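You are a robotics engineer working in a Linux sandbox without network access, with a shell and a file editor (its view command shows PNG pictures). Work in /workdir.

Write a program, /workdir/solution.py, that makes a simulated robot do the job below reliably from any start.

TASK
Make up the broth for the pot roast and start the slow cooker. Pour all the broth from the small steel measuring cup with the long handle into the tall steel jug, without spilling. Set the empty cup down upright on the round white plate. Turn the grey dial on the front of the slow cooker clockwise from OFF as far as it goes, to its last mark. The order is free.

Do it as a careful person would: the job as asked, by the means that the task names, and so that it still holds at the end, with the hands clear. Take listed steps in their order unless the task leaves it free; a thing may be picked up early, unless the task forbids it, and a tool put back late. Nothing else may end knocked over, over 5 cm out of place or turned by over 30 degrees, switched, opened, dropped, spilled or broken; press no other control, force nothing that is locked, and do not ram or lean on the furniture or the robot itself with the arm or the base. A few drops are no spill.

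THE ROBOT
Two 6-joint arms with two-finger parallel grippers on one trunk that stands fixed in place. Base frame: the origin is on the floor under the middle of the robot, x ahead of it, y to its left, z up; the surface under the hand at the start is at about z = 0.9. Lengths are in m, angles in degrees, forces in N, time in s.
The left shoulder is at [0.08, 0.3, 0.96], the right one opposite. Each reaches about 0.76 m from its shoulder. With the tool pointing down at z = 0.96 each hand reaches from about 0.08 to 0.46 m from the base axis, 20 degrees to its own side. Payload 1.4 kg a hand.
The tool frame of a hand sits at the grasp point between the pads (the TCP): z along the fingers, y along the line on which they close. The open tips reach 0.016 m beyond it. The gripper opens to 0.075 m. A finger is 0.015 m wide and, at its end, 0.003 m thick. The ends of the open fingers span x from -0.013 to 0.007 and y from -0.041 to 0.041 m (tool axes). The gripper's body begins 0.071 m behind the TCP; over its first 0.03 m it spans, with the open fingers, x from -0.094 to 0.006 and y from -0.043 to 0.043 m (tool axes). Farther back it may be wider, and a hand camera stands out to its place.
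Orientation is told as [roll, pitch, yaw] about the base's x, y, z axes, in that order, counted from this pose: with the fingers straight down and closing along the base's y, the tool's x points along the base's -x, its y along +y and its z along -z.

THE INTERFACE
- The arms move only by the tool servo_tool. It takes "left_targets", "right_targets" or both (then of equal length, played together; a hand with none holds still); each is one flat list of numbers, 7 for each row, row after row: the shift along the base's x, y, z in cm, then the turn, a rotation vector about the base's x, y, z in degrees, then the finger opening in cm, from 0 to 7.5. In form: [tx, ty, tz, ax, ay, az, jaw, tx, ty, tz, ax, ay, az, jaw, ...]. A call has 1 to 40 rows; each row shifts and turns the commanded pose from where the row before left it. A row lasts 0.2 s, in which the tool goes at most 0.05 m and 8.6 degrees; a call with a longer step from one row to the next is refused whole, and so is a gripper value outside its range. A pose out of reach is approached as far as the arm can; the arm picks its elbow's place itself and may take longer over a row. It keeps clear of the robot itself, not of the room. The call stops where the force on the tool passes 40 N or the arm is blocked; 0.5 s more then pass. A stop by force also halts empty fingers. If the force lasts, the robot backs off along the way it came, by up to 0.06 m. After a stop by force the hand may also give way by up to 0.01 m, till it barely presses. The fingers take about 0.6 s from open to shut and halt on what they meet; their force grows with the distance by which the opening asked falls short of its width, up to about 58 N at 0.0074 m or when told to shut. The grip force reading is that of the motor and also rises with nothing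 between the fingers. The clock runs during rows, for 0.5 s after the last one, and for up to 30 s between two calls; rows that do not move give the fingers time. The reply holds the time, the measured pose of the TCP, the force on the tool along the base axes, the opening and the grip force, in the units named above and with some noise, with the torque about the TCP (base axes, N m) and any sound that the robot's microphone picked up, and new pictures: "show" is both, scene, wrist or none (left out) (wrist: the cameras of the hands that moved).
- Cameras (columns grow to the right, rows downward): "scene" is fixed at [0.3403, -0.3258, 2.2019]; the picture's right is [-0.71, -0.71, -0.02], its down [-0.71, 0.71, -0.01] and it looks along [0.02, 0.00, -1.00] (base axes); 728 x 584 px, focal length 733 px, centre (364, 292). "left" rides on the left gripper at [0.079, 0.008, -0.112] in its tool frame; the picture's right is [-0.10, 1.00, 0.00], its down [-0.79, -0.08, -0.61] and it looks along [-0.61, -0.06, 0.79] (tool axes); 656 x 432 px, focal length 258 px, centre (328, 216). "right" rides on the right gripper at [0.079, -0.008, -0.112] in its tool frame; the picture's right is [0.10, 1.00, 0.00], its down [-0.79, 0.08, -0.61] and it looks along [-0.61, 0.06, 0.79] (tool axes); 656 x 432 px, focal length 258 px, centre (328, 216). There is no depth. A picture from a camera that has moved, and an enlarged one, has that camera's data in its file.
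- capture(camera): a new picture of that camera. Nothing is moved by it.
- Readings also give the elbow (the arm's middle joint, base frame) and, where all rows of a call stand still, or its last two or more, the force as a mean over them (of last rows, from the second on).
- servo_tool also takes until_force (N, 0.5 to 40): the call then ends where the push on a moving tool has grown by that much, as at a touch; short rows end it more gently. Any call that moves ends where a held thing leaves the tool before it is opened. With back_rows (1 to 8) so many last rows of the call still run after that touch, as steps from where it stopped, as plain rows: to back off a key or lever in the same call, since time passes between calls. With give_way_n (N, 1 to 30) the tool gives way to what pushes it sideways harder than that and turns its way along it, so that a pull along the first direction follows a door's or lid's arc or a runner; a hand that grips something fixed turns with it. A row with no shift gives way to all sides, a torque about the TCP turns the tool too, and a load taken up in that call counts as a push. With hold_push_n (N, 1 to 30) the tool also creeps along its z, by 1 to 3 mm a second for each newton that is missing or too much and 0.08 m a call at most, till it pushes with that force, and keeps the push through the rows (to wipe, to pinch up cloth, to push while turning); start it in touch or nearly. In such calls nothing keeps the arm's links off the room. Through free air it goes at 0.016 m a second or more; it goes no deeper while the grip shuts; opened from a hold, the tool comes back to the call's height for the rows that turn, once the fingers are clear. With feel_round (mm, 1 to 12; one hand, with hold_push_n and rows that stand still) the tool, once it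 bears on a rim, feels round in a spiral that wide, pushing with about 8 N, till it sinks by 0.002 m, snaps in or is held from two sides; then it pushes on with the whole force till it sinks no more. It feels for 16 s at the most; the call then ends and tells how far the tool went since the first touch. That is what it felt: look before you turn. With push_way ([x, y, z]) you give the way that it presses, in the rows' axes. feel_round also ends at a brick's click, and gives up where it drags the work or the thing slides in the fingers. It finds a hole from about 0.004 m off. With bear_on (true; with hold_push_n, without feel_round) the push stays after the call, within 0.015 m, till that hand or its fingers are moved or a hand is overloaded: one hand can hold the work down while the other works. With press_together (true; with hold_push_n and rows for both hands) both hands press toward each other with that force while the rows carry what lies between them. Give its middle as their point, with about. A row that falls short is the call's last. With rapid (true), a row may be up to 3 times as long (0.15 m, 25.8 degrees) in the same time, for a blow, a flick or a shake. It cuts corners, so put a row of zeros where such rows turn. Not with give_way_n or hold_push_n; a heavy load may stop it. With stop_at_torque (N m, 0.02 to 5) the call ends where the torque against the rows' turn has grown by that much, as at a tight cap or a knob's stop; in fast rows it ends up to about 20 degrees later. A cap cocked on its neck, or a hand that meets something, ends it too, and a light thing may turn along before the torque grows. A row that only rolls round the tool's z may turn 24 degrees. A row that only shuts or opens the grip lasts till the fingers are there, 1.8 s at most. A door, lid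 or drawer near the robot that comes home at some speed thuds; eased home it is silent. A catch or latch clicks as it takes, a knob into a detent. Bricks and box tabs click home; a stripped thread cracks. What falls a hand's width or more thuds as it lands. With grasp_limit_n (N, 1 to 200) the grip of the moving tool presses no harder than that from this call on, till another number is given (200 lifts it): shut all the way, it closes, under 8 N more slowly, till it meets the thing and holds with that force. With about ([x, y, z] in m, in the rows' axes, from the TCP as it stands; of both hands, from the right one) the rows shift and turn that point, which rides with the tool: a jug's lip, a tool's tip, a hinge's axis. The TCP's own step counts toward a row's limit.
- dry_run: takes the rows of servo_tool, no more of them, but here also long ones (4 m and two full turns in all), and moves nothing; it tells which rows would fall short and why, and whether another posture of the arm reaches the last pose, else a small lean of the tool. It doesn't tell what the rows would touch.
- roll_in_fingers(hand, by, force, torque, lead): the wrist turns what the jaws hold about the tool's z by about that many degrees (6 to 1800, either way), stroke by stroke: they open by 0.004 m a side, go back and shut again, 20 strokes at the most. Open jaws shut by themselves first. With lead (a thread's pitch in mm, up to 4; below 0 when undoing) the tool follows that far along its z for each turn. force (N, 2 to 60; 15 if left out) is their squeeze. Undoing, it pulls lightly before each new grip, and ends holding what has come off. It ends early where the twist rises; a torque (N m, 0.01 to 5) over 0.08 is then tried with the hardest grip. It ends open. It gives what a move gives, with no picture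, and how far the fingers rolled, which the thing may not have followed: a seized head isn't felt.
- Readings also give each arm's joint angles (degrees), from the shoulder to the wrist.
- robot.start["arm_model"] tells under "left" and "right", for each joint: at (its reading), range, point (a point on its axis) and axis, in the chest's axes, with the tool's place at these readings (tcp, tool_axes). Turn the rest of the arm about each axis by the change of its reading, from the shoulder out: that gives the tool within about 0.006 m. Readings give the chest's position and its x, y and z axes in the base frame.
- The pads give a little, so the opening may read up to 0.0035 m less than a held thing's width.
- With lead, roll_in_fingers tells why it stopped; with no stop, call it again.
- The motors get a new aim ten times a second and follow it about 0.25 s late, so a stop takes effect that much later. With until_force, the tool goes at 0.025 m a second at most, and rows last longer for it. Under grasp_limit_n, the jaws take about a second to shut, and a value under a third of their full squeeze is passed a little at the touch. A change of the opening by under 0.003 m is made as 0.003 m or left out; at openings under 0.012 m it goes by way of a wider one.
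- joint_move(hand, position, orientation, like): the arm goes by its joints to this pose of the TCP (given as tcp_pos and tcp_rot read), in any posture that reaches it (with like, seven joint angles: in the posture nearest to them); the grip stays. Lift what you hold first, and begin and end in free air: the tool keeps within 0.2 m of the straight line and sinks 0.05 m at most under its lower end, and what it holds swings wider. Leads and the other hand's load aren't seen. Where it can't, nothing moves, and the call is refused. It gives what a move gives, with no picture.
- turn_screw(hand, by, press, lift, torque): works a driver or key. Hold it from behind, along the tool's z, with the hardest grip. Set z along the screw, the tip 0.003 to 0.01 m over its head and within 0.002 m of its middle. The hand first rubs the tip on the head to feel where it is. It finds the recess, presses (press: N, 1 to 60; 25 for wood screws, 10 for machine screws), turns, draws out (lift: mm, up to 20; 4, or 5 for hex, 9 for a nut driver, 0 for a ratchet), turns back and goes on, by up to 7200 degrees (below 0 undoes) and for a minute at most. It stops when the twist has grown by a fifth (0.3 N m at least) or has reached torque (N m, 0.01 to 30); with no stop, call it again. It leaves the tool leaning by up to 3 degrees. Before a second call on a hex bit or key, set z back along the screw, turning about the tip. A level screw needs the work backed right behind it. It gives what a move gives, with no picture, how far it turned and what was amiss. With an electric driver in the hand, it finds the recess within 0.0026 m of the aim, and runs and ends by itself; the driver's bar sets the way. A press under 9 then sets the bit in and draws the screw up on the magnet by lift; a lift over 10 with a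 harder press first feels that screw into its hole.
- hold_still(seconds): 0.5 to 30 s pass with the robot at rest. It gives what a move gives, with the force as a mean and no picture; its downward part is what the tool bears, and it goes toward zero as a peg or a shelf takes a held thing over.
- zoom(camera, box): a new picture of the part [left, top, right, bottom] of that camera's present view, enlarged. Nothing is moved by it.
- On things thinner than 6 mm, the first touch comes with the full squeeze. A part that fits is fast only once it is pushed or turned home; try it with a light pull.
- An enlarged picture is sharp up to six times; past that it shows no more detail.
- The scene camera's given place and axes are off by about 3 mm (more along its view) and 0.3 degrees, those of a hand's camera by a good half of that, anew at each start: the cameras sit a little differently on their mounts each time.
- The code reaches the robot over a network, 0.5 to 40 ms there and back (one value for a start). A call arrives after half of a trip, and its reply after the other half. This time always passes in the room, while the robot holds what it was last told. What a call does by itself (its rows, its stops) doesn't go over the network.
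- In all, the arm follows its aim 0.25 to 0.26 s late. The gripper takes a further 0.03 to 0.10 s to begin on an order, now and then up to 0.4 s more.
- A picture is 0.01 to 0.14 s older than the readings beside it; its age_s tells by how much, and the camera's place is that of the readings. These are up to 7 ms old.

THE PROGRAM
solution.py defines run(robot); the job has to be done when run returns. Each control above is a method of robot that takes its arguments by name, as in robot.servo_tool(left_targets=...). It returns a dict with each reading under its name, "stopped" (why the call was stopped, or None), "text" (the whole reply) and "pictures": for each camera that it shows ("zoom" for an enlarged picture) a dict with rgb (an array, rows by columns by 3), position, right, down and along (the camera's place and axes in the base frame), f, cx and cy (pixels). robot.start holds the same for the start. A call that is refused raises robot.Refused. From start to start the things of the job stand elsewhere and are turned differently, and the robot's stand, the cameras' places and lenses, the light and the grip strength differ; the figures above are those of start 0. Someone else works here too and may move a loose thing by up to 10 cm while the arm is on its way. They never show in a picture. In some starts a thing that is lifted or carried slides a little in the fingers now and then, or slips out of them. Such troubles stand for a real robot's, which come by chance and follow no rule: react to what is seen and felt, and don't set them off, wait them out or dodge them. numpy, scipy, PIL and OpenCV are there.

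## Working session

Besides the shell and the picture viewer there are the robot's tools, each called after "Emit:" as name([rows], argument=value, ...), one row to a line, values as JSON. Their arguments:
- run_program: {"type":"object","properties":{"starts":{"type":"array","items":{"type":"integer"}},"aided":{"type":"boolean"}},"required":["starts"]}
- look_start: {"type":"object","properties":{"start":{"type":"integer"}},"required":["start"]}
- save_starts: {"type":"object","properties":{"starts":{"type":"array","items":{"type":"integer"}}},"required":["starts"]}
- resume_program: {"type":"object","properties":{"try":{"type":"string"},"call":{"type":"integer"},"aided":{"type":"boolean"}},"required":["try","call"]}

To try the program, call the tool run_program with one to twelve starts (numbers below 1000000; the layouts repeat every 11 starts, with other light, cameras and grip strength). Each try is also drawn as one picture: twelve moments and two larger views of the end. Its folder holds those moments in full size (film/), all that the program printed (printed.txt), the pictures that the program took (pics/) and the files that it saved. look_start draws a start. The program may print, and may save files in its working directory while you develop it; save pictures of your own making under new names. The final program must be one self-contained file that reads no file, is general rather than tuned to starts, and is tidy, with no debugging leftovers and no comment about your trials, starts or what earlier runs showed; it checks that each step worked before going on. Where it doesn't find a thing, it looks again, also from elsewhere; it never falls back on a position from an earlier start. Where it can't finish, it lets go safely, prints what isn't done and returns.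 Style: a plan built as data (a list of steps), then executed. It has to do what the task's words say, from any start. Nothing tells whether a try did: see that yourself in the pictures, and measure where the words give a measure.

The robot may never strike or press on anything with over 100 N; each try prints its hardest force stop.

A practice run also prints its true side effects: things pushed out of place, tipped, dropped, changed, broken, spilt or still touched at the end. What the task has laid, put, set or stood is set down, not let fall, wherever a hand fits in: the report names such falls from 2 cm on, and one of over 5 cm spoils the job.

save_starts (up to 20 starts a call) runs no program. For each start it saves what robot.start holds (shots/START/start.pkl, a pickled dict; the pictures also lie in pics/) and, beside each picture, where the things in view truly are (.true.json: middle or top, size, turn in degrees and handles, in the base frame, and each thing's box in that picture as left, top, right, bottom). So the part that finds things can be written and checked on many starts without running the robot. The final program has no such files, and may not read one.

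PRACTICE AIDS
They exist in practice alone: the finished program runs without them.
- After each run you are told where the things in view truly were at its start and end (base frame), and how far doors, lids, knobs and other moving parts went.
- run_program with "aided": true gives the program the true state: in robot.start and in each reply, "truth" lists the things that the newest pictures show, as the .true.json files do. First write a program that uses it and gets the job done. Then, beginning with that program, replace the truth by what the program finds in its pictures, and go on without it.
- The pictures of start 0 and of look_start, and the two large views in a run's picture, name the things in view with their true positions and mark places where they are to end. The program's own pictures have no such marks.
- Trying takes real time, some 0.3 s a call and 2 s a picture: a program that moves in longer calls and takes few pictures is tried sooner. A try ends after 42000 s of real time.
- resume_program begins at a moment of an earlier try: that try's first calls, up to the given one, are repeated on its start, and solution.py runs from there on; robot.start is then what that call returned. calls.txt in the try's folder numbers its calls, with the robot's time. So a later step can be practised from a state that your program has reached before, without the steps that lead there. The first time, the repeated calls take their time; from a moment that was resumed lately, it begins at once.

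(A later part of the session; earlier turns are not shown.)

View /workdir/m.png

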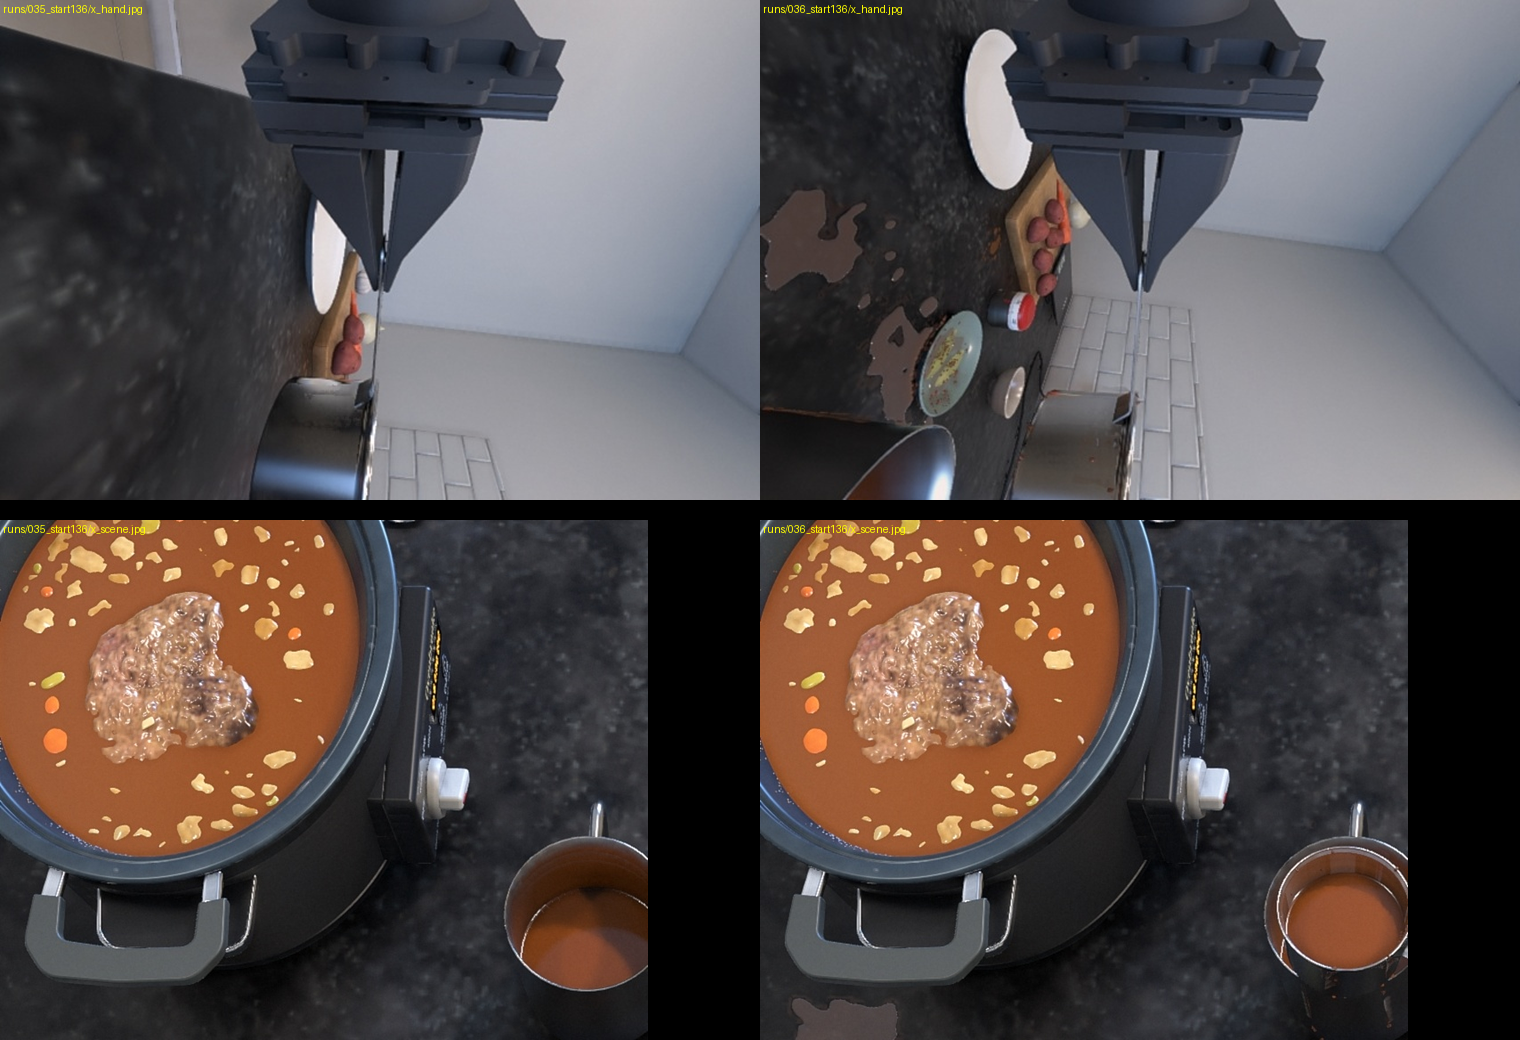

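```bash
cd /workdir; ./build.sh; cmp final.py solution.py && wc solution.py; grep -n -i -E 'truth|open\(|pickle|imwrite|start [0-9]|trial|debug' solution.py; cat src/a_geometry.py src/b_vision.py
```

```text
 1504  7814 66545 solution.py
"""Pour the broth into the jug, set the cup on the plate and turn the slow cooker to its last mark.

Things are found by matching their outlines in the pictures. Every move is checked against the
arm's reach and against the things on the counter before it is made. The job itself is the list
PLAN at the end of the file. Lengths are in metres and angles in degrees, in the base frame.
"""
import itertools
from dataclasses import dataclass, replace

import cv2
import numpy as np
from scipy import ndimage, optimize
from scipy.spatial.transform import Rotation

# ---------------------------------------------------------------------------- sizes

COUNTER = 0.9
CUP_R, CUP_H, HANDLE_END = 0.0385, 0.051, 0.125
JUG_R, JUG_H = 0.0525, 0.127
PLATE_R, PLATE_H, PLATE_FLOOR = 0.099, 0.02, 0.006
DIAL_Z, DIAL_R, DISC_TOP, RIB_TOP = 0.972, 0.021, 0.008, 0.024
DIAL_OFF, DIAL_LAST = -60.0, 60.0
CROCK_AT, CROCK_AXES, CROCK_TOP = (0.15, -0.042), (0.144, 0.173), 1.1

X, Y, Z = np.eye(3)
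FINGERS_DOWN = np.diag([-1.0, 1.0, -1.0])


class Trouble(Exception):
    """A step did not work out."""


# ---------------------------------------------------------------------------- geometry

def unit(v):
    return v / np.linalg.norm(v, axis=-1, keepdims=True)


def turn(axis, angle):
    """Rotation matrix (or a stack of them) about a unit axis."""
    a = np.radians(angle)[..., None, None]
    cross = np.cross(np.eye(3), axis)
    return np.eye(3) + np.sin(a) * cross + (1 - np.cos(a)) * (cross @ cross)


def rotvec(R):
    return Rotation.from_matrix(R).as_rotvec(degrees=True)


def from_rotvec(v):
    return Rotation.from_rotvec(v, degrees=True).as_matrix()


def heading(angle):
    a = np.radians(angle)
    return np.stack([np.cos(a), np.sin(a), 0 * a], -1)


def bearing(v):
    return np.degrees(np.arctan2(v[..., 1], v[..., 0]))


def wrap(angle):
    return (angle + 180.0) % 360.0 - 180.0


def flat(v):
    return v * np.array([1.0, 1.0, 0.0])


def tool_axes(lean, azimuth, roll=0.0):
    """The tool leaning from straight down toward an azimuth, then rolled about its own z."""
    return turn(Z, azimuth) @ turn(-Y, lean) @ FINGERS_DOWN @ turn(Z, roll)


class Pose:
    """A place and its axes, or a stack of them."""

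    def __init__(self, p, R=np.eye(3)):
        shape = np.broadcast_shapes(np.shape(p)[:-1], np.shape(R)[:-2])
        self.p, self.R = np.broadcast_to(p, (*shape, 3)), np.broadcast_to(R, (*shape, 3, 3))

    def __matmul__(self, other):
        return Pose(self.p + np.einsum('...ij,...j->...i', self.R, other.p), self.R @ other.R)

    def __getitem__(self, index):
        return Pose(self.p[index], self.R[index])

    def inverse(self):
        back = np.swapaxes(self.R, -1, -2)
        return Pose(-np.einsum('...ij,...j->...i', back, self.p), back)

    def shifted(self, by):
        return Pose(self.p + by, self.R)

    def moved(self, by):
        """The pose after a shift and a turn."""
        return Pose(self.p + by[:3], from_rotvec(by[3:]) @ self.R)

    def carry(self, points):
        return self.p[..., None, :] + points @ np.swapaxes(self.R, -1, -2)

    @property
    def yaw(self):
        return float(bearing(self.R[:, 0]))


def upright(p, yaw=0.0):
    return Pose(p, turn(Z, yaw))


def stack(poses):
    return Pose(np.array([pose.p for pose in poses]), np.array([pose.R for pose in poses]))


def difference(a, b):
    """The shift and the turn from pose a to pose b."""
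    return np.r_[b.p - a.p, rotvec(b.R @ a.R.T)]


def apart(a, b):
    return np.linalg.norm(flat(a.p - b.p))


def between(a, b, pivot, step=0.035, sweep=7.5):
    """Poses along the way from a to b that swings round an upright axis, without a itself."""
    first, last = (float(bearing(pose.p - pivot)) for pose in (a, b))
    near, far = upright(pivot, first).inverse() @ a, upright(pivot, last).inverse() @ b
    swing, spin = wrap(last - first), rotvec(far.R @ near.R.T)
    length = np.hypot(np.linalg.norm(far.p - near.p), np.radians(swing) * (near.p[0] + far.p[0]) / 2)
    count = int(np.ceil(max(1, length / step, np.linalg.norm(spin + swing * Z) / sweep)))
    return [upright(pivot, first + t * swing) @ Pose(near.p + t * (far.p - near.p), from_rotvec(t * spin) @ near.R)
            for t in np.arange(1, count + 1) / count]

# ---------------------------------------------------------------------------- outlines
# An outline is an array of short segments, N x 2 x 3, in a thing's own frame. The cup's and the
# jug's frames lie in the middle of the rim with x along the handle. The cooker's frame lies at
# the foot of the dial with x pointing into the cooker.

def line(*corners, step=0.004):
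    corners = np.array(corners, float)
    parts = [np.linspace(a, b, max(2, int(np.linalg.norm(b - a) / step) + 1))
             for a, b in zip(corners, corners[1:])]
    return np.concatenate([np.stack([part[:-1], part[1:]], 1) for part in parts])


def oval(a, b, centre=(0, 0, 0), count=60):
    points = heading(np.linspace(0, 360, count + 1)) * [a, b, 0] + centre
    return np.stack([points[:-1], points[1:]], 1)


CUP_RIM = oval(CUP_R, CUP_R)
CUP_HANDLE = line((0.045, 0.0083, -0.002), (0.085, 0.0087, -0.001), (0.116, 0.01, 0), (0.123, 0.006, 0),
                  (HANDLE_END, 0, 0),
                  (0.123, -0.006, 0), (0.116, -0.01, 0), (0.085, -0.0087, -0.001), (0.045, -0.0083, -0.002))
CUP_OUTLINE = np.concatenate([CUP_RIM, CUP_HANDLE])
JUG_RIM = oval(JUG_R, JUG_R)
JUG_HANDLE = line((0.058, 0, -0.014), (0.083, 0, -0.014), (0.091, 0, -0.024), step=0.002)
PLATE_RIM = oval(PLATE_R, PLATE_R)
CROCK_RIM = np.concatenate([oval(CROCK_AXES[0] - inset, CROCK_AXES[1] - inset,
                                 (*CROCK_AT, CROCK_TOP - DIAL_Z), 120) for inset in (0, 0.016)])
PANEL_TOP = line((0, 0.035, 0.051), (0, -0.12, 0.051), step=0.002)


def on_panel(radius, left, up, out, count):
    return oval(radius, radius, count=count)[..., ::-1] + [-out, left, up]


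PANEL = np.concatenate([
    on_panel(DIAL_R, 0, 0, 0.002, 40), on_panel(DIAL_R - 0.001, 0, 0, DISC_TOP, 30),
    on_panel(0.0062, -0.064, -0.009, 0.001, 16), on_panel(0.0062, -0.103, -0.009, 0.001, 16),
    line((0, -0.0475, 0.008), (0, -0.0475, 0.029), (0, -0.118, 0.029), (0, -0.118, 0.008), (0, -0.0475, 0.008),
         step=0.006),
    line((0.002, -0.12, 0.0515), (0.002, 0.035, 0.0515), step=0.008),
    line((0.002, 0.0395, 0.046), (0.002, 0.0395, -0.035), step=0.008)])
POINTER = np.array([(-RIB_TOP, 0, up) for up in np.linspace(0.006, 0.016, 6)])
RIB = np.concatenate([line((-out, side, -0.017), (-out, side, 0.017))
                      for side in (-0.0058, 0.0058) for out in (DISC_TOP, RIB_TOP - 0.002)])


# ---------------------------------------------------------------------------- pictures

def pick(layer, uv):
    """A layer's values at pixel places; zero outside the picture."""
    where = (uv.reshape(-1, 2) - 0.5).astype(np.float32)
    count = len(where)
    where = np.pad(where, ((0, -count % 128), (0, 0))).reshape(-1, 128, 2)
    values = cv2.remap(layer, where, None, cv2.INTER_LINEAR)
    return values.reshape(-1, *layer.shape[2:])[:count].reshape(*uv.shape[:-1], *layer.shape[2:])


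def edge_field(rgb, blur):
    """The way in which edges run at each pixel, as a doubled angle, weighted by their strength."""
    image = cv2.GaussianBlur(np.sqrt(rgb.astype(np.float32) / 255), (0, 0), max(0.8, 0.5 * blur))
    gx, gy = (cv2.Sobel(image, cv2.CV_32F, *order) * (max(0.8, 0.5 * blur) / 8) for order in ((1, 0), (0, 1)))
    xx, yy, xy = ((a * b).mean(-1) for a, b in ((gx, gx), (gy, gy), (gx, gy)))
    power = xx + yy
    field = np.dstack([yy - xx, -2 * xy]) / (np.sqrt(power * (power + 0.03 ** 2)) + 1e-9)[..., None]
    return cv2.GaussianBlur(field, (0, 0), 0.7 * blur)


class View:
    """A picture with its camera, whose given place may be corrected."""

    def __init__(self, picture, correction=upright(np.zeros(3))):
        self.rgb = np.ascontiguousarray(picture['rgb'])
        self.eye = correction.carry(np.array([picture['position']], float))[0]
        self.axes = np.array([picture[key] for key in ('right', 'down', 'along')], float) @ correction.R.T
        self.f = picture['f']
        self.centre = np.array([picture['cx'], picture['cy']], float)
        self.size = np.array(self.rgb.shape[1::-1])
        self.fields = {}

    def project(self, points):
        local = (points - self.eye) @ self.axes.T
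        return self.centre + self.f * local[..., :2] / np.maximum(local[..., 2:], 1e-3)

    def scale(self, point):
        """Pixels to the metre at a point."""
        return self.f / max(1e-3, (point - self.eye) @ self.axes[2])

    def sees(self, points, border=2):
        uv = self.project(points)
        return ((uv > border) & (uv < self.size - border)).all(-1)

    def colours(self, points):
        return pick(self.rgb, self.project(points)).astype(float)

    def support(self, segments, blur):
        """How well the picture's edges follow each segment, from -1 to 1."""
        if blur not in self.fields:
            self.fields[blur] = edge_field(self.rgb, blur)
        ends = self.project(segments)
        run = ends[..., 1, :] - ends[..., 0, :]
        field = pick(self.fields[blur], ends.mean(-2))
        u, v = run[..., 0], run[..., 1]
        return (field[..., 0] * (u * u - v * v) + field[..., 1] * 2 * u * v) / (u * u + v * v + 1e-9)

    def match(self, outline, pose, blur=1.5):
        """The mean support for an outline at a pose, or at each of a stack of poses."""
        points = pose.carry(outline.reshape(-1, 3))
        return self.support(points.reshape(*points.shape[:-2], -1, 2, 3), blur).mean(-1)

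    def box(self, point, reach):
        """The part of the picture that shows all within reach of a point."""
        half = np.minimum(reach * self.scale(point) * self.size / self.size.min(), self.size / 2)
        middle = np.clip(self.project(point), half, self.size - half)
        return [int(round(value)) for value in (*(middle - half), *(middle + half))]


class TopView:
    """A picture redrawn as a map of the level plane at height z."""
    STEP = 0.002

    def __init__(self, view, z, low=(0.05, -1.1), high=(1.1, 0.8)):
        xs, ys = (np.arange(a, b, self.STEP) for a, b in zip(low, high))
        self.points = np.stack(np.broadcast_arrays(xs[None, :], ys[:, None], z), -1)
        uv = (view.project(self.points) - 0.5).astype(np.float32)
        self.rgb = cv2.remap(view.rgb, uv, None, cv2.INTER_LINEAR, borderMode=cv2.BORDER_REPLICATE)
        self.seen = view.sees(self.points)

    def peaks(self, score, count, spacing=0.03):
        score = np.where(self.seen, score, -np.inf)
        tops = np.argwhere(self.seen & (score == ndimage.maximum_filter(score, int(spacing / self.STEP))))
        tops = tops[np.argsort(-score[tuple(tops.T)])[:count]]
        return list(self.points[tuple(tops.T)])

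    def rings(self, radius, count):
        """The likeliest middles of circles of this radius."""
        field = edge_field(self.rgb, 1.2) * self.seen[..., None]
        r = radius / self.STEP
        v, u = np.mgrid[-int(r) - 3:int(r) + 4, -int(r) - 3:int(r) + 4]
        band, angle = np.exp(-(np.hypot(u, v) - r) ** 2), 2 * np.arctan2(v, u)
        score = sum(cv2.filter2D(field[..., k], -1, (-band * wave(angle)).astype(np.float32))
                    for k, wave in enumerate((np.cos, np.sin)))
        return self.peaks(score, count)


def is_broth(rgb):
    r, g, b = np.moveaxis(rgb + 1.0, -1, 0)
    return (r > 25) & (r > 1.25 * g) & (r > 1.5 * b) & (g > 0.3 * r) & (g > 1.05 * b)


def ring(radius, count=60):
    return oval(radius, radius, count=count)[:, 0]


def disc(radius):
    return np.concatenate([ring(share * radius, 16) for share in np.linspace(0.3, 0.85, 4)])


def climb(score, size, count):
    """The point near zero where a score of `count` numbers is highest."""
    simplex = np.vstack([np.zeros(count), size * np.eye(count)])
    return optimize.minimize(lambda x: -score(x), np.zeros(count), method='Nelder-Mead',
                             options=dict(initial_simplex=simplex, xatol=0.02 * size, fatol=1e-4,
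                                          maxfev=120 * count)).x


def settle(view, outline, pose, slack=0.004):
    """Slide and turn a pose on its level plane till the outline fits best."""
    def moved(x):
        return Pose(pose.p + [x[0], x[1], 0], turn(Z, 600 * x[2]) @ pose.R)

    for blur in (max(2.0, round(0.7 * slack * view.scale(pose.p))), 1.5):
        pose = moved(climb(lambda x: view.match(outline, moved(x), blur), 1.5 * blur / view.scale(pose.p), 3))
    return pose


# ---------------------------------------------------------------------------- finding things
# Each finder gives a pose and a figure of merit, or None.

YAWS = np.arange(-180.0, 180.0, 2.0)


def likeliest(found, least):
    found = max(found, key=lambda item: item[1], default=None)
    return found if found and found[1] >= least else None


def broth_share(view, pose, points):
    return is_broth(view.colours(pose.carry(points))).mean()


def find_cup(view, **area):
    found = []
    for place in TopView(view, COUNTER + CUP_H, **area).rings(CUP_R, 8):
        place = settle(view, CUP_RIM, upright(place)).p
        along = view.match(CUP_HANDLE, upright(place, YAWS), max(1.5, round(0.002 * view.scale(place))))
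        cup = settle(view, CUP_OUTLINE, upright(place, YAWS[along.argmax()]))
        fit = min(view.match(CUP_RIM, cup), view.match(CUP_HANDLE, cup)) + 0.2 * broth_share(view, cup, disc(CUP_R))
        found.append((cup, fit * (1 - broth_share(view, cup, ring(1.2 * CUP_R)))))
    return likeliest(found, 0.34)


def find_rim(view, near):
    """The rim of a cup that is held close to a known place."""
    top = TopView(view, near[2], near[:2] - 0.075, near[:2] + 0.075)
    rims = [settle(view, CUP_RIM, upright(place)) for place in top.rings(CUP_R, 3)]
    return likeliest([(rim, view.match(CUP_RIM, rim)) for rim in rims if np.linalg.norm(rim.p - near) < 0.03], 0.3)


def find_jug(view, **area):
    found = []
    for place in TopView(view, COUNTER + JUG_H, **area).rings(JUG_R, 8):
        jug = settle(view, JUG_RIM, upright(place))
        within, beyond = (broth_share(view, jug, points) for points in (disc(JUG_R), ring(1.25 * JUG_R)))
        found.append((jug, view.match(JUG_RIM, jug) * min(1.0, 3 * within) * (1 - beyond)))
    found = likeliest(found, 0.3)
    if found:
        place = found[0].p
        jugs = upright(place, YAWS)
        bar = [np.max([view.colours(jugs.carry(JUG_HANDLE[:, 0] + (side + dy) * Y)).mean(-1)
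                       for dy in np.linspace(-0.003, 0.003, 7)], 0) for side in (0, -0.012, 0.012)]
        gleam = np.clip(np.log((bar[0] + 10) / (np.maximum(bar[1], bar[2]) + 10)), -0.5, 0.5).mean(-1)
        edges = view.match(JUG_HANDLE, jugs, max(1.5, round(0.003 * view.scale(place))))
        return upright(place, YAWS[ndimage.gaussian_filter1d(gleam + edges, 1, mode='wrap').argmax()]), found[1]


def find_plate(view, **area):
    found = []
    for place in TopView(view, COUNTER + PLATE_H, **area).rings(PLATE_R, 5):
        plate = settle(view, PLATE_RIM, upright(place))
        inside, outside = (np.median(view.colours(plate.carry(ring(r))).min(-1))
                           for r in (0.85 * PLATE_R, 1.12 * PLATE_R))
        found.append((plate, view.match(PLATE_RIM, plate) * (inside - outside) / (inside + 1)))
    return likeliest(found, 0.25)


def find_cooker(view, **area):
    """The dial shows as a small pale spot on a dark ground, with the crock's rim behind it."""
    top = TopView(view, DIAL_Z + 0.005, **area)
    pale = np.sqrt(top.rgb.min(-1).astype(np.float32) / 255)
    spot = cv2.GaussianBlur(pale, (0, 0), 4) - cv2.GaussianBlur(pale, (0, 0), 14)
    outline = np.concatenate([CROCK_RIM, PANEL_TOP])
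    stew = oval(CROCK_AXES[0] - 0.035, CROCK_AXES[1] - 0.035, (*CROCK_AT, 1.06 - DIAL_Z))[:, 0]
    found = []
    for place in top.peaks(spot, 25):
        inner, ground = (view.colours(place + ring(r)).min(-1) for r in (0.007, 0.032))
        contrast = 1 - np.percentile(ground, 75) / (np.percentile(inner, 25) + 1)
        if contrast > 0.25:
            cookers = Pose(place - 0.005 * Z + 0.011 * heading(YAWS), turn(Z, YAWS))
            segments = cookers.carry(outline.reshape(-1, 3)).reshape(len(YAWS), -1, 2, 3)
            rim = view.support(segments, 2.5).sum(-1) / (view.sees(segments[:, :, 0]).sum(-1) + 40)
            points = cookers.carry(stew)
            broth = (is_broth(view.colours(points)).sum(-1) + 1) / (view.sees(points).sum(-1) + 2)
            merit = rim * np.sqrt(broth) * contrast
            found.append((cookers[merit.argmax()], merit.max()))
    return likeliest(found, 0.15)


def sight(view, outline, thing, tcp, spread=0.036):
    """Where a thing seems to lie for a hand whose readings are off, and how well its outline fits."""
    along = unit(thing.p - view.eye)
    right = unit(np.cross(view.axes[1], along))
    frame = np.array([right, np.cross(along, right), 2.5 * along])
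    pixel = 1 / view.scale(thing.p)

    def moved(start, x):
        return Pose(start.p + x[:3] @ frame, from_rotvec(1200 * x[3:]) @ start.R)

    def merit(pose, blur):
        slip = pose.p + pose.R @ thing.R.T @ (tcp - thing.p) - tcp
        odd = slip @ slip / 0.015 ** 2 + (3 - np.trace(pose.R @ thing.R.T)) / np.radians(5) ** 2
        return view.match(outline, pose, blur) - 0.008 * odd

    coarse = max(2.0, round(0.0018 / pixel))
    sideways = np.arange(-spread, spread + 1e-4, 0.003)
    steps = np.stack(np.meshgrid(sideways, sideways, np.arange(-0.012, 0.0121, 0.004), indexing='ij'), -1)
    scores = view.match(outline, Pose(thing.p + steps @ frame, thing.R), coarse)
    tops = np.argwhere(scores == ndimage.maximum_filter(scores, 3))
    found = []
    for index in tops[np.argsort(-scores[tuple(tops.T)])[:3]]:
        pose = thing.shifted(steps[tuple(index)] @ frame)
        for blur in (coarse, max(1.5, round(0.4 * coarse))):
            pose = moved(pose, climb(lambda x: merit(moved(pose, x), blur), 1.5 * blur * pixel, 6))
        found.append((pose, merit(pose, blur)))
    return likeliest(found, 0.3)


def dial_angle(view, cooker):
    """The pointer's angle, clockwise from straight up."""
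    angles = np.arange(-90.0, 91.0, 1.0)
    dials = cooker @ Pose(np.zeros(3), turn(X, angles))
    red = 0
    for side in (-0.0008, 0, 0.0008):
        r, g, b = np.moveaxis(view.colours(dials.carry(POINTER + side * Y)) + 10, -1, 0)
        red = red + np.clip(np.log(r / np.maximum(g, b)), 0, 0.6).mean(-1)
    merit = red + view.match(RIB, dials, max(1.5, round(0.0008 * view.scale(cooker.p))))
    return angles[merit.argmax()], merit.max()


def clutter(view, place):
    """The share of the counter round a place that stands out from the rest of it."""
    rings = np.concatenate([ring(r) for r in np.linspace(0.01, 0.08, 8)])
    points = flat(place) + COUNTER * Z + rings
    colours = np.sqrt(view.colours(points)[view.sees(points)] / 255)
    return float((np.abs(colours - np.median(colours, 0)).max(-1) > 0.15).mean()) if len(colours) else 0.0
```

```bash
cd /workdir; cat src/c_model.py; sed -n '258,$p' src/d_planning.py
```

```text
# ---------------------------------------------------------------------------- the arms and what is in their way
# Bodies are sets of balls, N x 4: middle and radius.

SIDES = {'left': 1, 'right': -1}
SWIVEL = {side: np.array([0.06, 0.3 * sign, 0.96]) for side, sign in SIDES.items()}
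SHOULDER, UPPER_ARM, FOREARM, WRIST, HAND, HAND_OFFSET = 0.02, 0.264, 0.2522, 0.074, 0.1663, 0.044
FOREARM_BEND = 13.8
JOINT_LOW = np.array([-140.0, -88.0, 0.0, -88.0, -88.0, -118.0])
JOINT_HIGH = np.array([140.0, 118.0, 175.0, 88.0, 88.0, 118.0])
TIP, WIDE_OPEN = 0.016, 0.075
FINGER_BACK = ((0.013, -0.014), (0.002, -0.02), (-0.01, -0.027), (-0.025, -0.037), (-0.04, -0.051), (-0.06, -0.076))
HAND_CAMERA = Pose(np.array([0.079, 0, -0.112]), turn(-Y, 37.7))
RISK_SCALE, TOO_RISKY = 0.008, 1.5


def balls(points, radius):
    return np.column_stack([points, np.full(len(points), radius)])


def can_balls(radius, height):
    return np.concatenate([balls(oval(radius - 0.003, radius - 0.003, (0, 0, -down), 14)[:, 0], 0.004)
                           for down in (0.004, height / 2, height - 0.004)])


NO_LOAD = np.zeros((0, 4))
HANDLE_BALLS = balls(np.linspace(0.06 * X, 0.118 * X, 4), 0.008)
CUP_BALLS = np.concatenate([can_balls(CUP_R, CUP_H), HANDLE_BALLS])
JUG_BALLS = np.concatenate([can_balls(JUG_R, JUG_H),
                            balls([(0.09, 0, -down) for down in (0.025, 0.055, 0.085)], 0.009)])


def cup_in_hand(grip):
    return np.column_stack([grip.inverse().carry(CUP_BALLS[:, :3]), CUP_BALLS[:, 3]])


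def hand_balls(jaw):
    """The tapering fingers, the gripper's body, the wrist, and the camera on its stalk."""
    parts = []
    for z, back in FINGER_BACK:
        half = 0.0015 + 0.11 * (TIP - z)
        for side in (-1, 1):
            y = side * (jaw / 2 + half)
            parts.append(balls(np.linspace((back + half, y, z), (0.007 - half, y, z), 2 + int(-back / 0.03)), half))
    width = max(0.043, jaw / 2 + 0.022) - 0.013
    parts.append(balls([(x, y, -0.086) for x in (-0.081, -0.044, -0.006) for y in (-width, 0, width)], 0.016))
    parts.append(balls([(-0.044, 0, z) for z in (-0.125, -0.16, -0.2)], 0.033))
    parts.append(balls([(x, 0, -0.124) for x in (0.01, 0.035, 0.06)], 0.009))
    parts.append(balls([(0.089, 0, -0.124)], 0.018))
    return np.concatenate(parts)


def posture(side, tool):
    """The joint angles for a tool pose, the reach that is left, and points along the arm."""
    x, z = tool.R[..., 0], tool.R[..., 2]
    wrist = tool.p - HAND * z - HAND_OFFSET * x
    out = unit(flat(wrist - SWIVEL[side]))

    def outward(v):
        return (v * out).sum(-1)

    def link(pitch):
        return out * np.sin(pitch)[..., None] + Z * np.cos(pitch)[..., None]

    pitch = np.arctan2(outward(z), z[..., 2]) % (2 * np.pi)
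    shoulder, forearm_end = SWIVEL[side] + SHOULDER * out, wrist - WRIST * link(pitch)
    span = forearm_end - shoulder
    length = np.linalg.norm(span, axis=-1)
    bend = np.arccos(np.clip((length ** 2 - UPPER_ARM ** 2 - FOREARM ** 2) / (2 * UPPER_ARM * FOREARM), -1, 1))
    lift = np.arctan2(outward(span), span[..., 2]) - np.arctan2(FOREARM * np.sin(bend),
                                                                UPPER_ARM + FOREARM * np.cos(bend))
    unrolled = link(pitch + np.pi / 2)
    angles = np.degrees(np.stack([
        np.arctan2(out[..., 1], out[..., 0]), lift, bend, pitch - lift - bend,
        np.arcsin(np.clip((z * np.cross(Z, out)).sum(-1), -1, 1)),
        np.arctan2((x * np.cross(z, unrolled)).sum(-1), (x * unrolled).sum(-1))], -1))
    elbow = shoulder + UPPER_ARM * link(lift)
    limbs = np.stack([forearm_end + share * (elbow - forearm_end) for share in (0, 0.25, 0.5, 0.75, 1)], -2)
    return angles + FOREARM_BEND * np.array([0, 0, 1, -1, 0, 0]), UPPER_ARM + FOREARM - length, limbs


def joint_effects(side, tool, point):
    """How a point on the tool shifts and turns for a degree at each joint."""
    x, z = tool.R[:, 0], tool.R[:, 2]
    wrist, limbs = tool.p - HAND * z - HAND_OFFSET * x, posture(side, tool)[2]
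    across = unit(np.cross(Z, wrist - SWIVEL[side]))
    axes = np.array([Z, across, across, across, unit(np.cross(across, z)), z])
    pivots = np.array([SWIVEL[side], SWIVEL[side], limbs[-1], limbs[0], wrist, wrist])
    return np.hstack([np.radians(np.cross(axes, point - pivots)), axes]).T


def to_box(points, low, high):
    beyond = np.maximum(np.array(low) - points, points - np.array(high))
    return np.linalg.norm(np.maximum(beyond, 0), axis=-1) + np.minimum(beyond.max(-1), 0)


def to_round(points, inner, outer):
    """The distance to an upright ring wall with its top at the origin."""
    radius, up = np.hypot(points[..., 0], points[..., 1]), points[..., 2]
    out = np.maximum(inner - radius, radius - outer)
    return np.hypot(np.maximum(out, 0), np.maximum(up, 0)) + np.minimum(np.maximum(out, up), 0)


def to_back(points):
    """The cooker, and beside it the back of the counter with its dishes and the board."""
    return np.minimum(to_box(points, (0, -2, -1), (2, 2, CROCK_TOP + 0.01 - DIAL_Z)),
                      to_box(points, (-0.07, 0.2, -1), (2, 2, COUNTER + 0.02 - DIAL_Z)))


SHAPES = {
    'cooker': to_back,
    'dial': lambda p: to_box(p, (-RIB_TOP, -DIAL_R, -DIAL_R), (0, DIAL_R, DIAL_R)),
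    'jug': lambda p: np.minimum(to_round(p, JUG_R - 0.002, JUG_R),
                                to_box(p, (JUG_R, -0.007, -0.1), (0.098, 0.007, -0.008))),
    'cup': lambda p: np.minimum(to_round(p, -1, CUP_R), to_box(p, (0, -0.01, -0.003), (HANDLE_END, 0.01, 0))),
    'plate': lambda p: to_round(p, 0.6 * PLATE_R, PLATE_R),
}


def without(scene, *names):
    """A scene is a dict of poses by name."""
    return {name: pose for name, pose in scene.items() if name not in names}


def danger(margin):
    return np.exp(-np.maximum(margin, -0.05) / RISK_SCALE)


def exposure(scene, middles, radii):
    """How near balls come to the counter and the things on it: 1 at a touch, less with room."""
    total = danger((middles[..., 2] - COUNTER - radii).min(-1))
    for name, pose in scene.items():
        total = total + danger((SHAPES[name](pose.inverse().carry(middles)) - radii).min(-1))
    return total


def body_risk(scene, body, pose):
    return exposure(scene, pose.carry(body[:, :3]), body[:, 3])


def arm_risk(scene, side, tool, jaw, load=NO_LOAD):
    """The same for an arm with its load, together with how near it comes to the ends of its reach."""
    angles, slack, limbs = posture(side, tool)
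    spare = np.minimum(angles - JOINT_LOW, JOINT_HIGH - angles).min(-1)
    body = np.concatenate([hand_balls(jaw), load])
    middles = np.concatenate([tool.carry(body[:, :3]), limbs], -2)
    radii = np.concatenate([body[:, 3], np.full(limbs.shape[-2], 0.045)])
    return danger(slack - 0.003) + danger(0.002 * (spare - 2)) + exposure(scene, middles, radii)
def plan_serve(scene, side, grip):
    """The cup stands in the plate's middle, or a little toward the hand if that keeps it off the rim."""
    swing, aside = map(np.ravel, grid(np.arange(-70, 71, 10), (0, 0.012)))
    middle = scene['plate'].p + (PLATE_FLOOR + CUP_H - PLATE_H) * Z
    toward_hand = unit(flat(grip.carry(np.array([[0, 0, -0.08]]))[0]))
    cups = held_toward(grip, middle, facing(side, middle) + swing) @ Pose(aside[:, None] * toward_hand)
    risks = grasp_risk(scene, side, grip, cups) + body_risk(without(scene, 'cup'), CUP_BALLS, raised(cups, 0.05))
    return best_of(risks, 0.001 * np.abs(swing) + 10 * aside, side, grip, cups)


def finger_pusher(axes):
    """The tool's pose from the middle of the shut fingers where they cross the handle's level."""
    ends = np.array([(x, y, TIP) for x in (0.007, -0.013) for y in (-0.003, 0.003)])
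    runs = np.array([(x, y, -1.0) for x in (0.0, -0.53) for y in (-0.22, 0.22)])
    ends, runs = (Pose(np.zeros(3), axes).carry(points) for points in (ends, runs))
    level = ends[..., 2].min(-1, keepdims=True) + 0.016
    corners = ends + runs * (np.maximum(level - ends[..., 2], 0) / np.maximum(runs[..., 2], 0.2))[..., None]
    return Pose(-flat(corners.mean(-2)) - level * Z, axes)


def plan_strokes(scene, target):
    """Pushes with the shut fingertips that swing the cup's handle toward a yaw. Their path is the tool's."""
    cup, rest = scene['cup'], without(scene, 'cup')
    options = []
    for side, sense in itertools.product(SIDES, (-1, 1)):
        left = sense * (target - cup.yaw) % 360
        swept = body_risk(rest, HANDLE_BALLS, upright(cup.p, cup.yaw + sense * np.linspace(0, left, 20))).max()
        if swept > TOO_RISKY or np.linalg.norm(cup.p - SWIVEL[side]) > 0.85:
            continue
        full = left / np.ceil(left / 100)
        swing, lean, roll, out, lead, stroke = grid(
            (-24, -12, 0, 12, 24), (30, 42, 52, 58, 63, 68), np.arange(-90, 91, 30), (0.085, 0.1), (20, 25, 32),
            sorted({min(full, 40), full}))
        angles = cup.yaw + sense * (np.linspace(0, 1, 5) * (stroke - 14 + lead) - lead)
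        axes = tool_axes(lean, facing(side, cup.p + 0.1 * heading(cup.yaw)) + swing, roll)
        tools = Pose(cup.p + out[..., None] * heading(angles)) @ finger_pusher(axes)
        ahead = {**rest, 'cup': upright(cup.p, angles + sense * np.where(np.arange(5), 40, lead))}
        risks = swept + np.maximum(arm_risk(ahead, side, tools, 0.0).max(-1),
                                   arm_risk(scene, side, withdrawn(tools[:, [0, -1]]), 0.0).max(-1))
        bother = 0.001 * (np.abs(swing) + lean + 2 * max(left - 180, 0)) + 4 * (0.1 - out) + 0.2 * (stroke < full)
        options.append(best_of(risks, bother, side, None, tools))
    return options


def fetch_options(scene, full):
    """Grips on the cup as it stands and, where that is easier, strokes that first swing its handle round.

    After pouring, a cup that its grip can't get to the plate is set down and taken anew.
    """
    cup = scene['cup']
    swings = np.arange(0.0, 360.0, 10.0)
    cups = upright(cup.p, cup.yaw + swings)
    crowding = body_risk(without(scene, 'cup'), HANDLE_BALLS, cups)
    direct, swung = [], []
    for side, grip in itertools.product(SIDES, CUP_GRIPS):
        risks = grasp_risk(scene, side, grip, cups)
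        if risks.min() < TOO_RISKY:
            serve = plan_serve(scene, side, grip)
            use = plan_pour(scene, side, grip) if full else serve
            onward = use.cost + full * min(serve.cost, 1.3)
            direct.append(Option(max(risks[0], use.risk), risks[0] + onward, side, grip, cup))
            risks = ndimage.maximum_filter1d(risks, 3, mode='wrap') + crowding
            swung.append(best_of(risks[1:], onward + 0.5 + 0.001 * np.abs(wrap(swings[1:])), side, grip, cups[1:]))
    aim = min(swung, key=lambda option: option.cost, default=None)
    if aim is None or aim.cost > min(option.cost for option in direct):
        return direct
    return direct + [replace(stroke, cost=stroke.cost + aim.cost) for stroke in plan_strokes(scene, aim.path.yaw)]


def plan_access(scene, view):
    """A move of the jug that frees the way to the cup's handle, or None if that would not help."""
    def effort(things):
        return min([option.cost for option in safe(fetch_options(things, True))] + [5.0])

    choices = [(effort(scene), None)]
    if choices[0][0] > 1.1:
        for left in (-0.16, -0.09, 0.09, 0.16):
            goal = scene['jug'].shifted(left * scene['cooker'].R[:, 1])
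            choices += [(effort({**scene, 'jug': goal}) + 0.7 * move.cost, move)
                        for move in safe(moves_to(scene, view, [goal]))[:1]]
    return min(choices, key=lambda choice: choice[0])[1]


def plan_rest(scene, side, grip, full):
    """A place on the counter for the held cup from which an arm can take it on."""
    rest = without(scene, 'cup')
    out, left, swing = map(np.ravel, grid((0.17, 0.22), np.arange(-0.3, 0.61, 0.05), (-50, -25, 0, 25, 50)))
    places = scene['cooker'].carry(np.column_stack([-out, left, 0 * out + COUNTER + CUP_H - DIAL_Z]))
    cups = held_toward(grip, places, bearing(places - SWIVEL[side]) + swing)
    onward = [grasp_risk(rest, other, its_grip, cups) + (plan_pour if full else plan_serve)(scene, other, its_grip).cost
              for other, its_grip in itertools.product(SIDES, CUP_GRIPS[2::5])]
    crowding = body_risk(rest, CUP_BALLS, raised(cups, 0.04))
    crowding = crowding + danger(np.linalg.norm(flat(places - scene['plate'].p), axis=-1) - PLATE_R - CUP_R - 0.01)
    risks = grasp_risk(rest, side, grip, cups) + crowding
    return safest([best_of(risks, 0.4 * np.minimum(np.min(onward, 0), 3), side, grip, cups)], 'set the cup down')
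```

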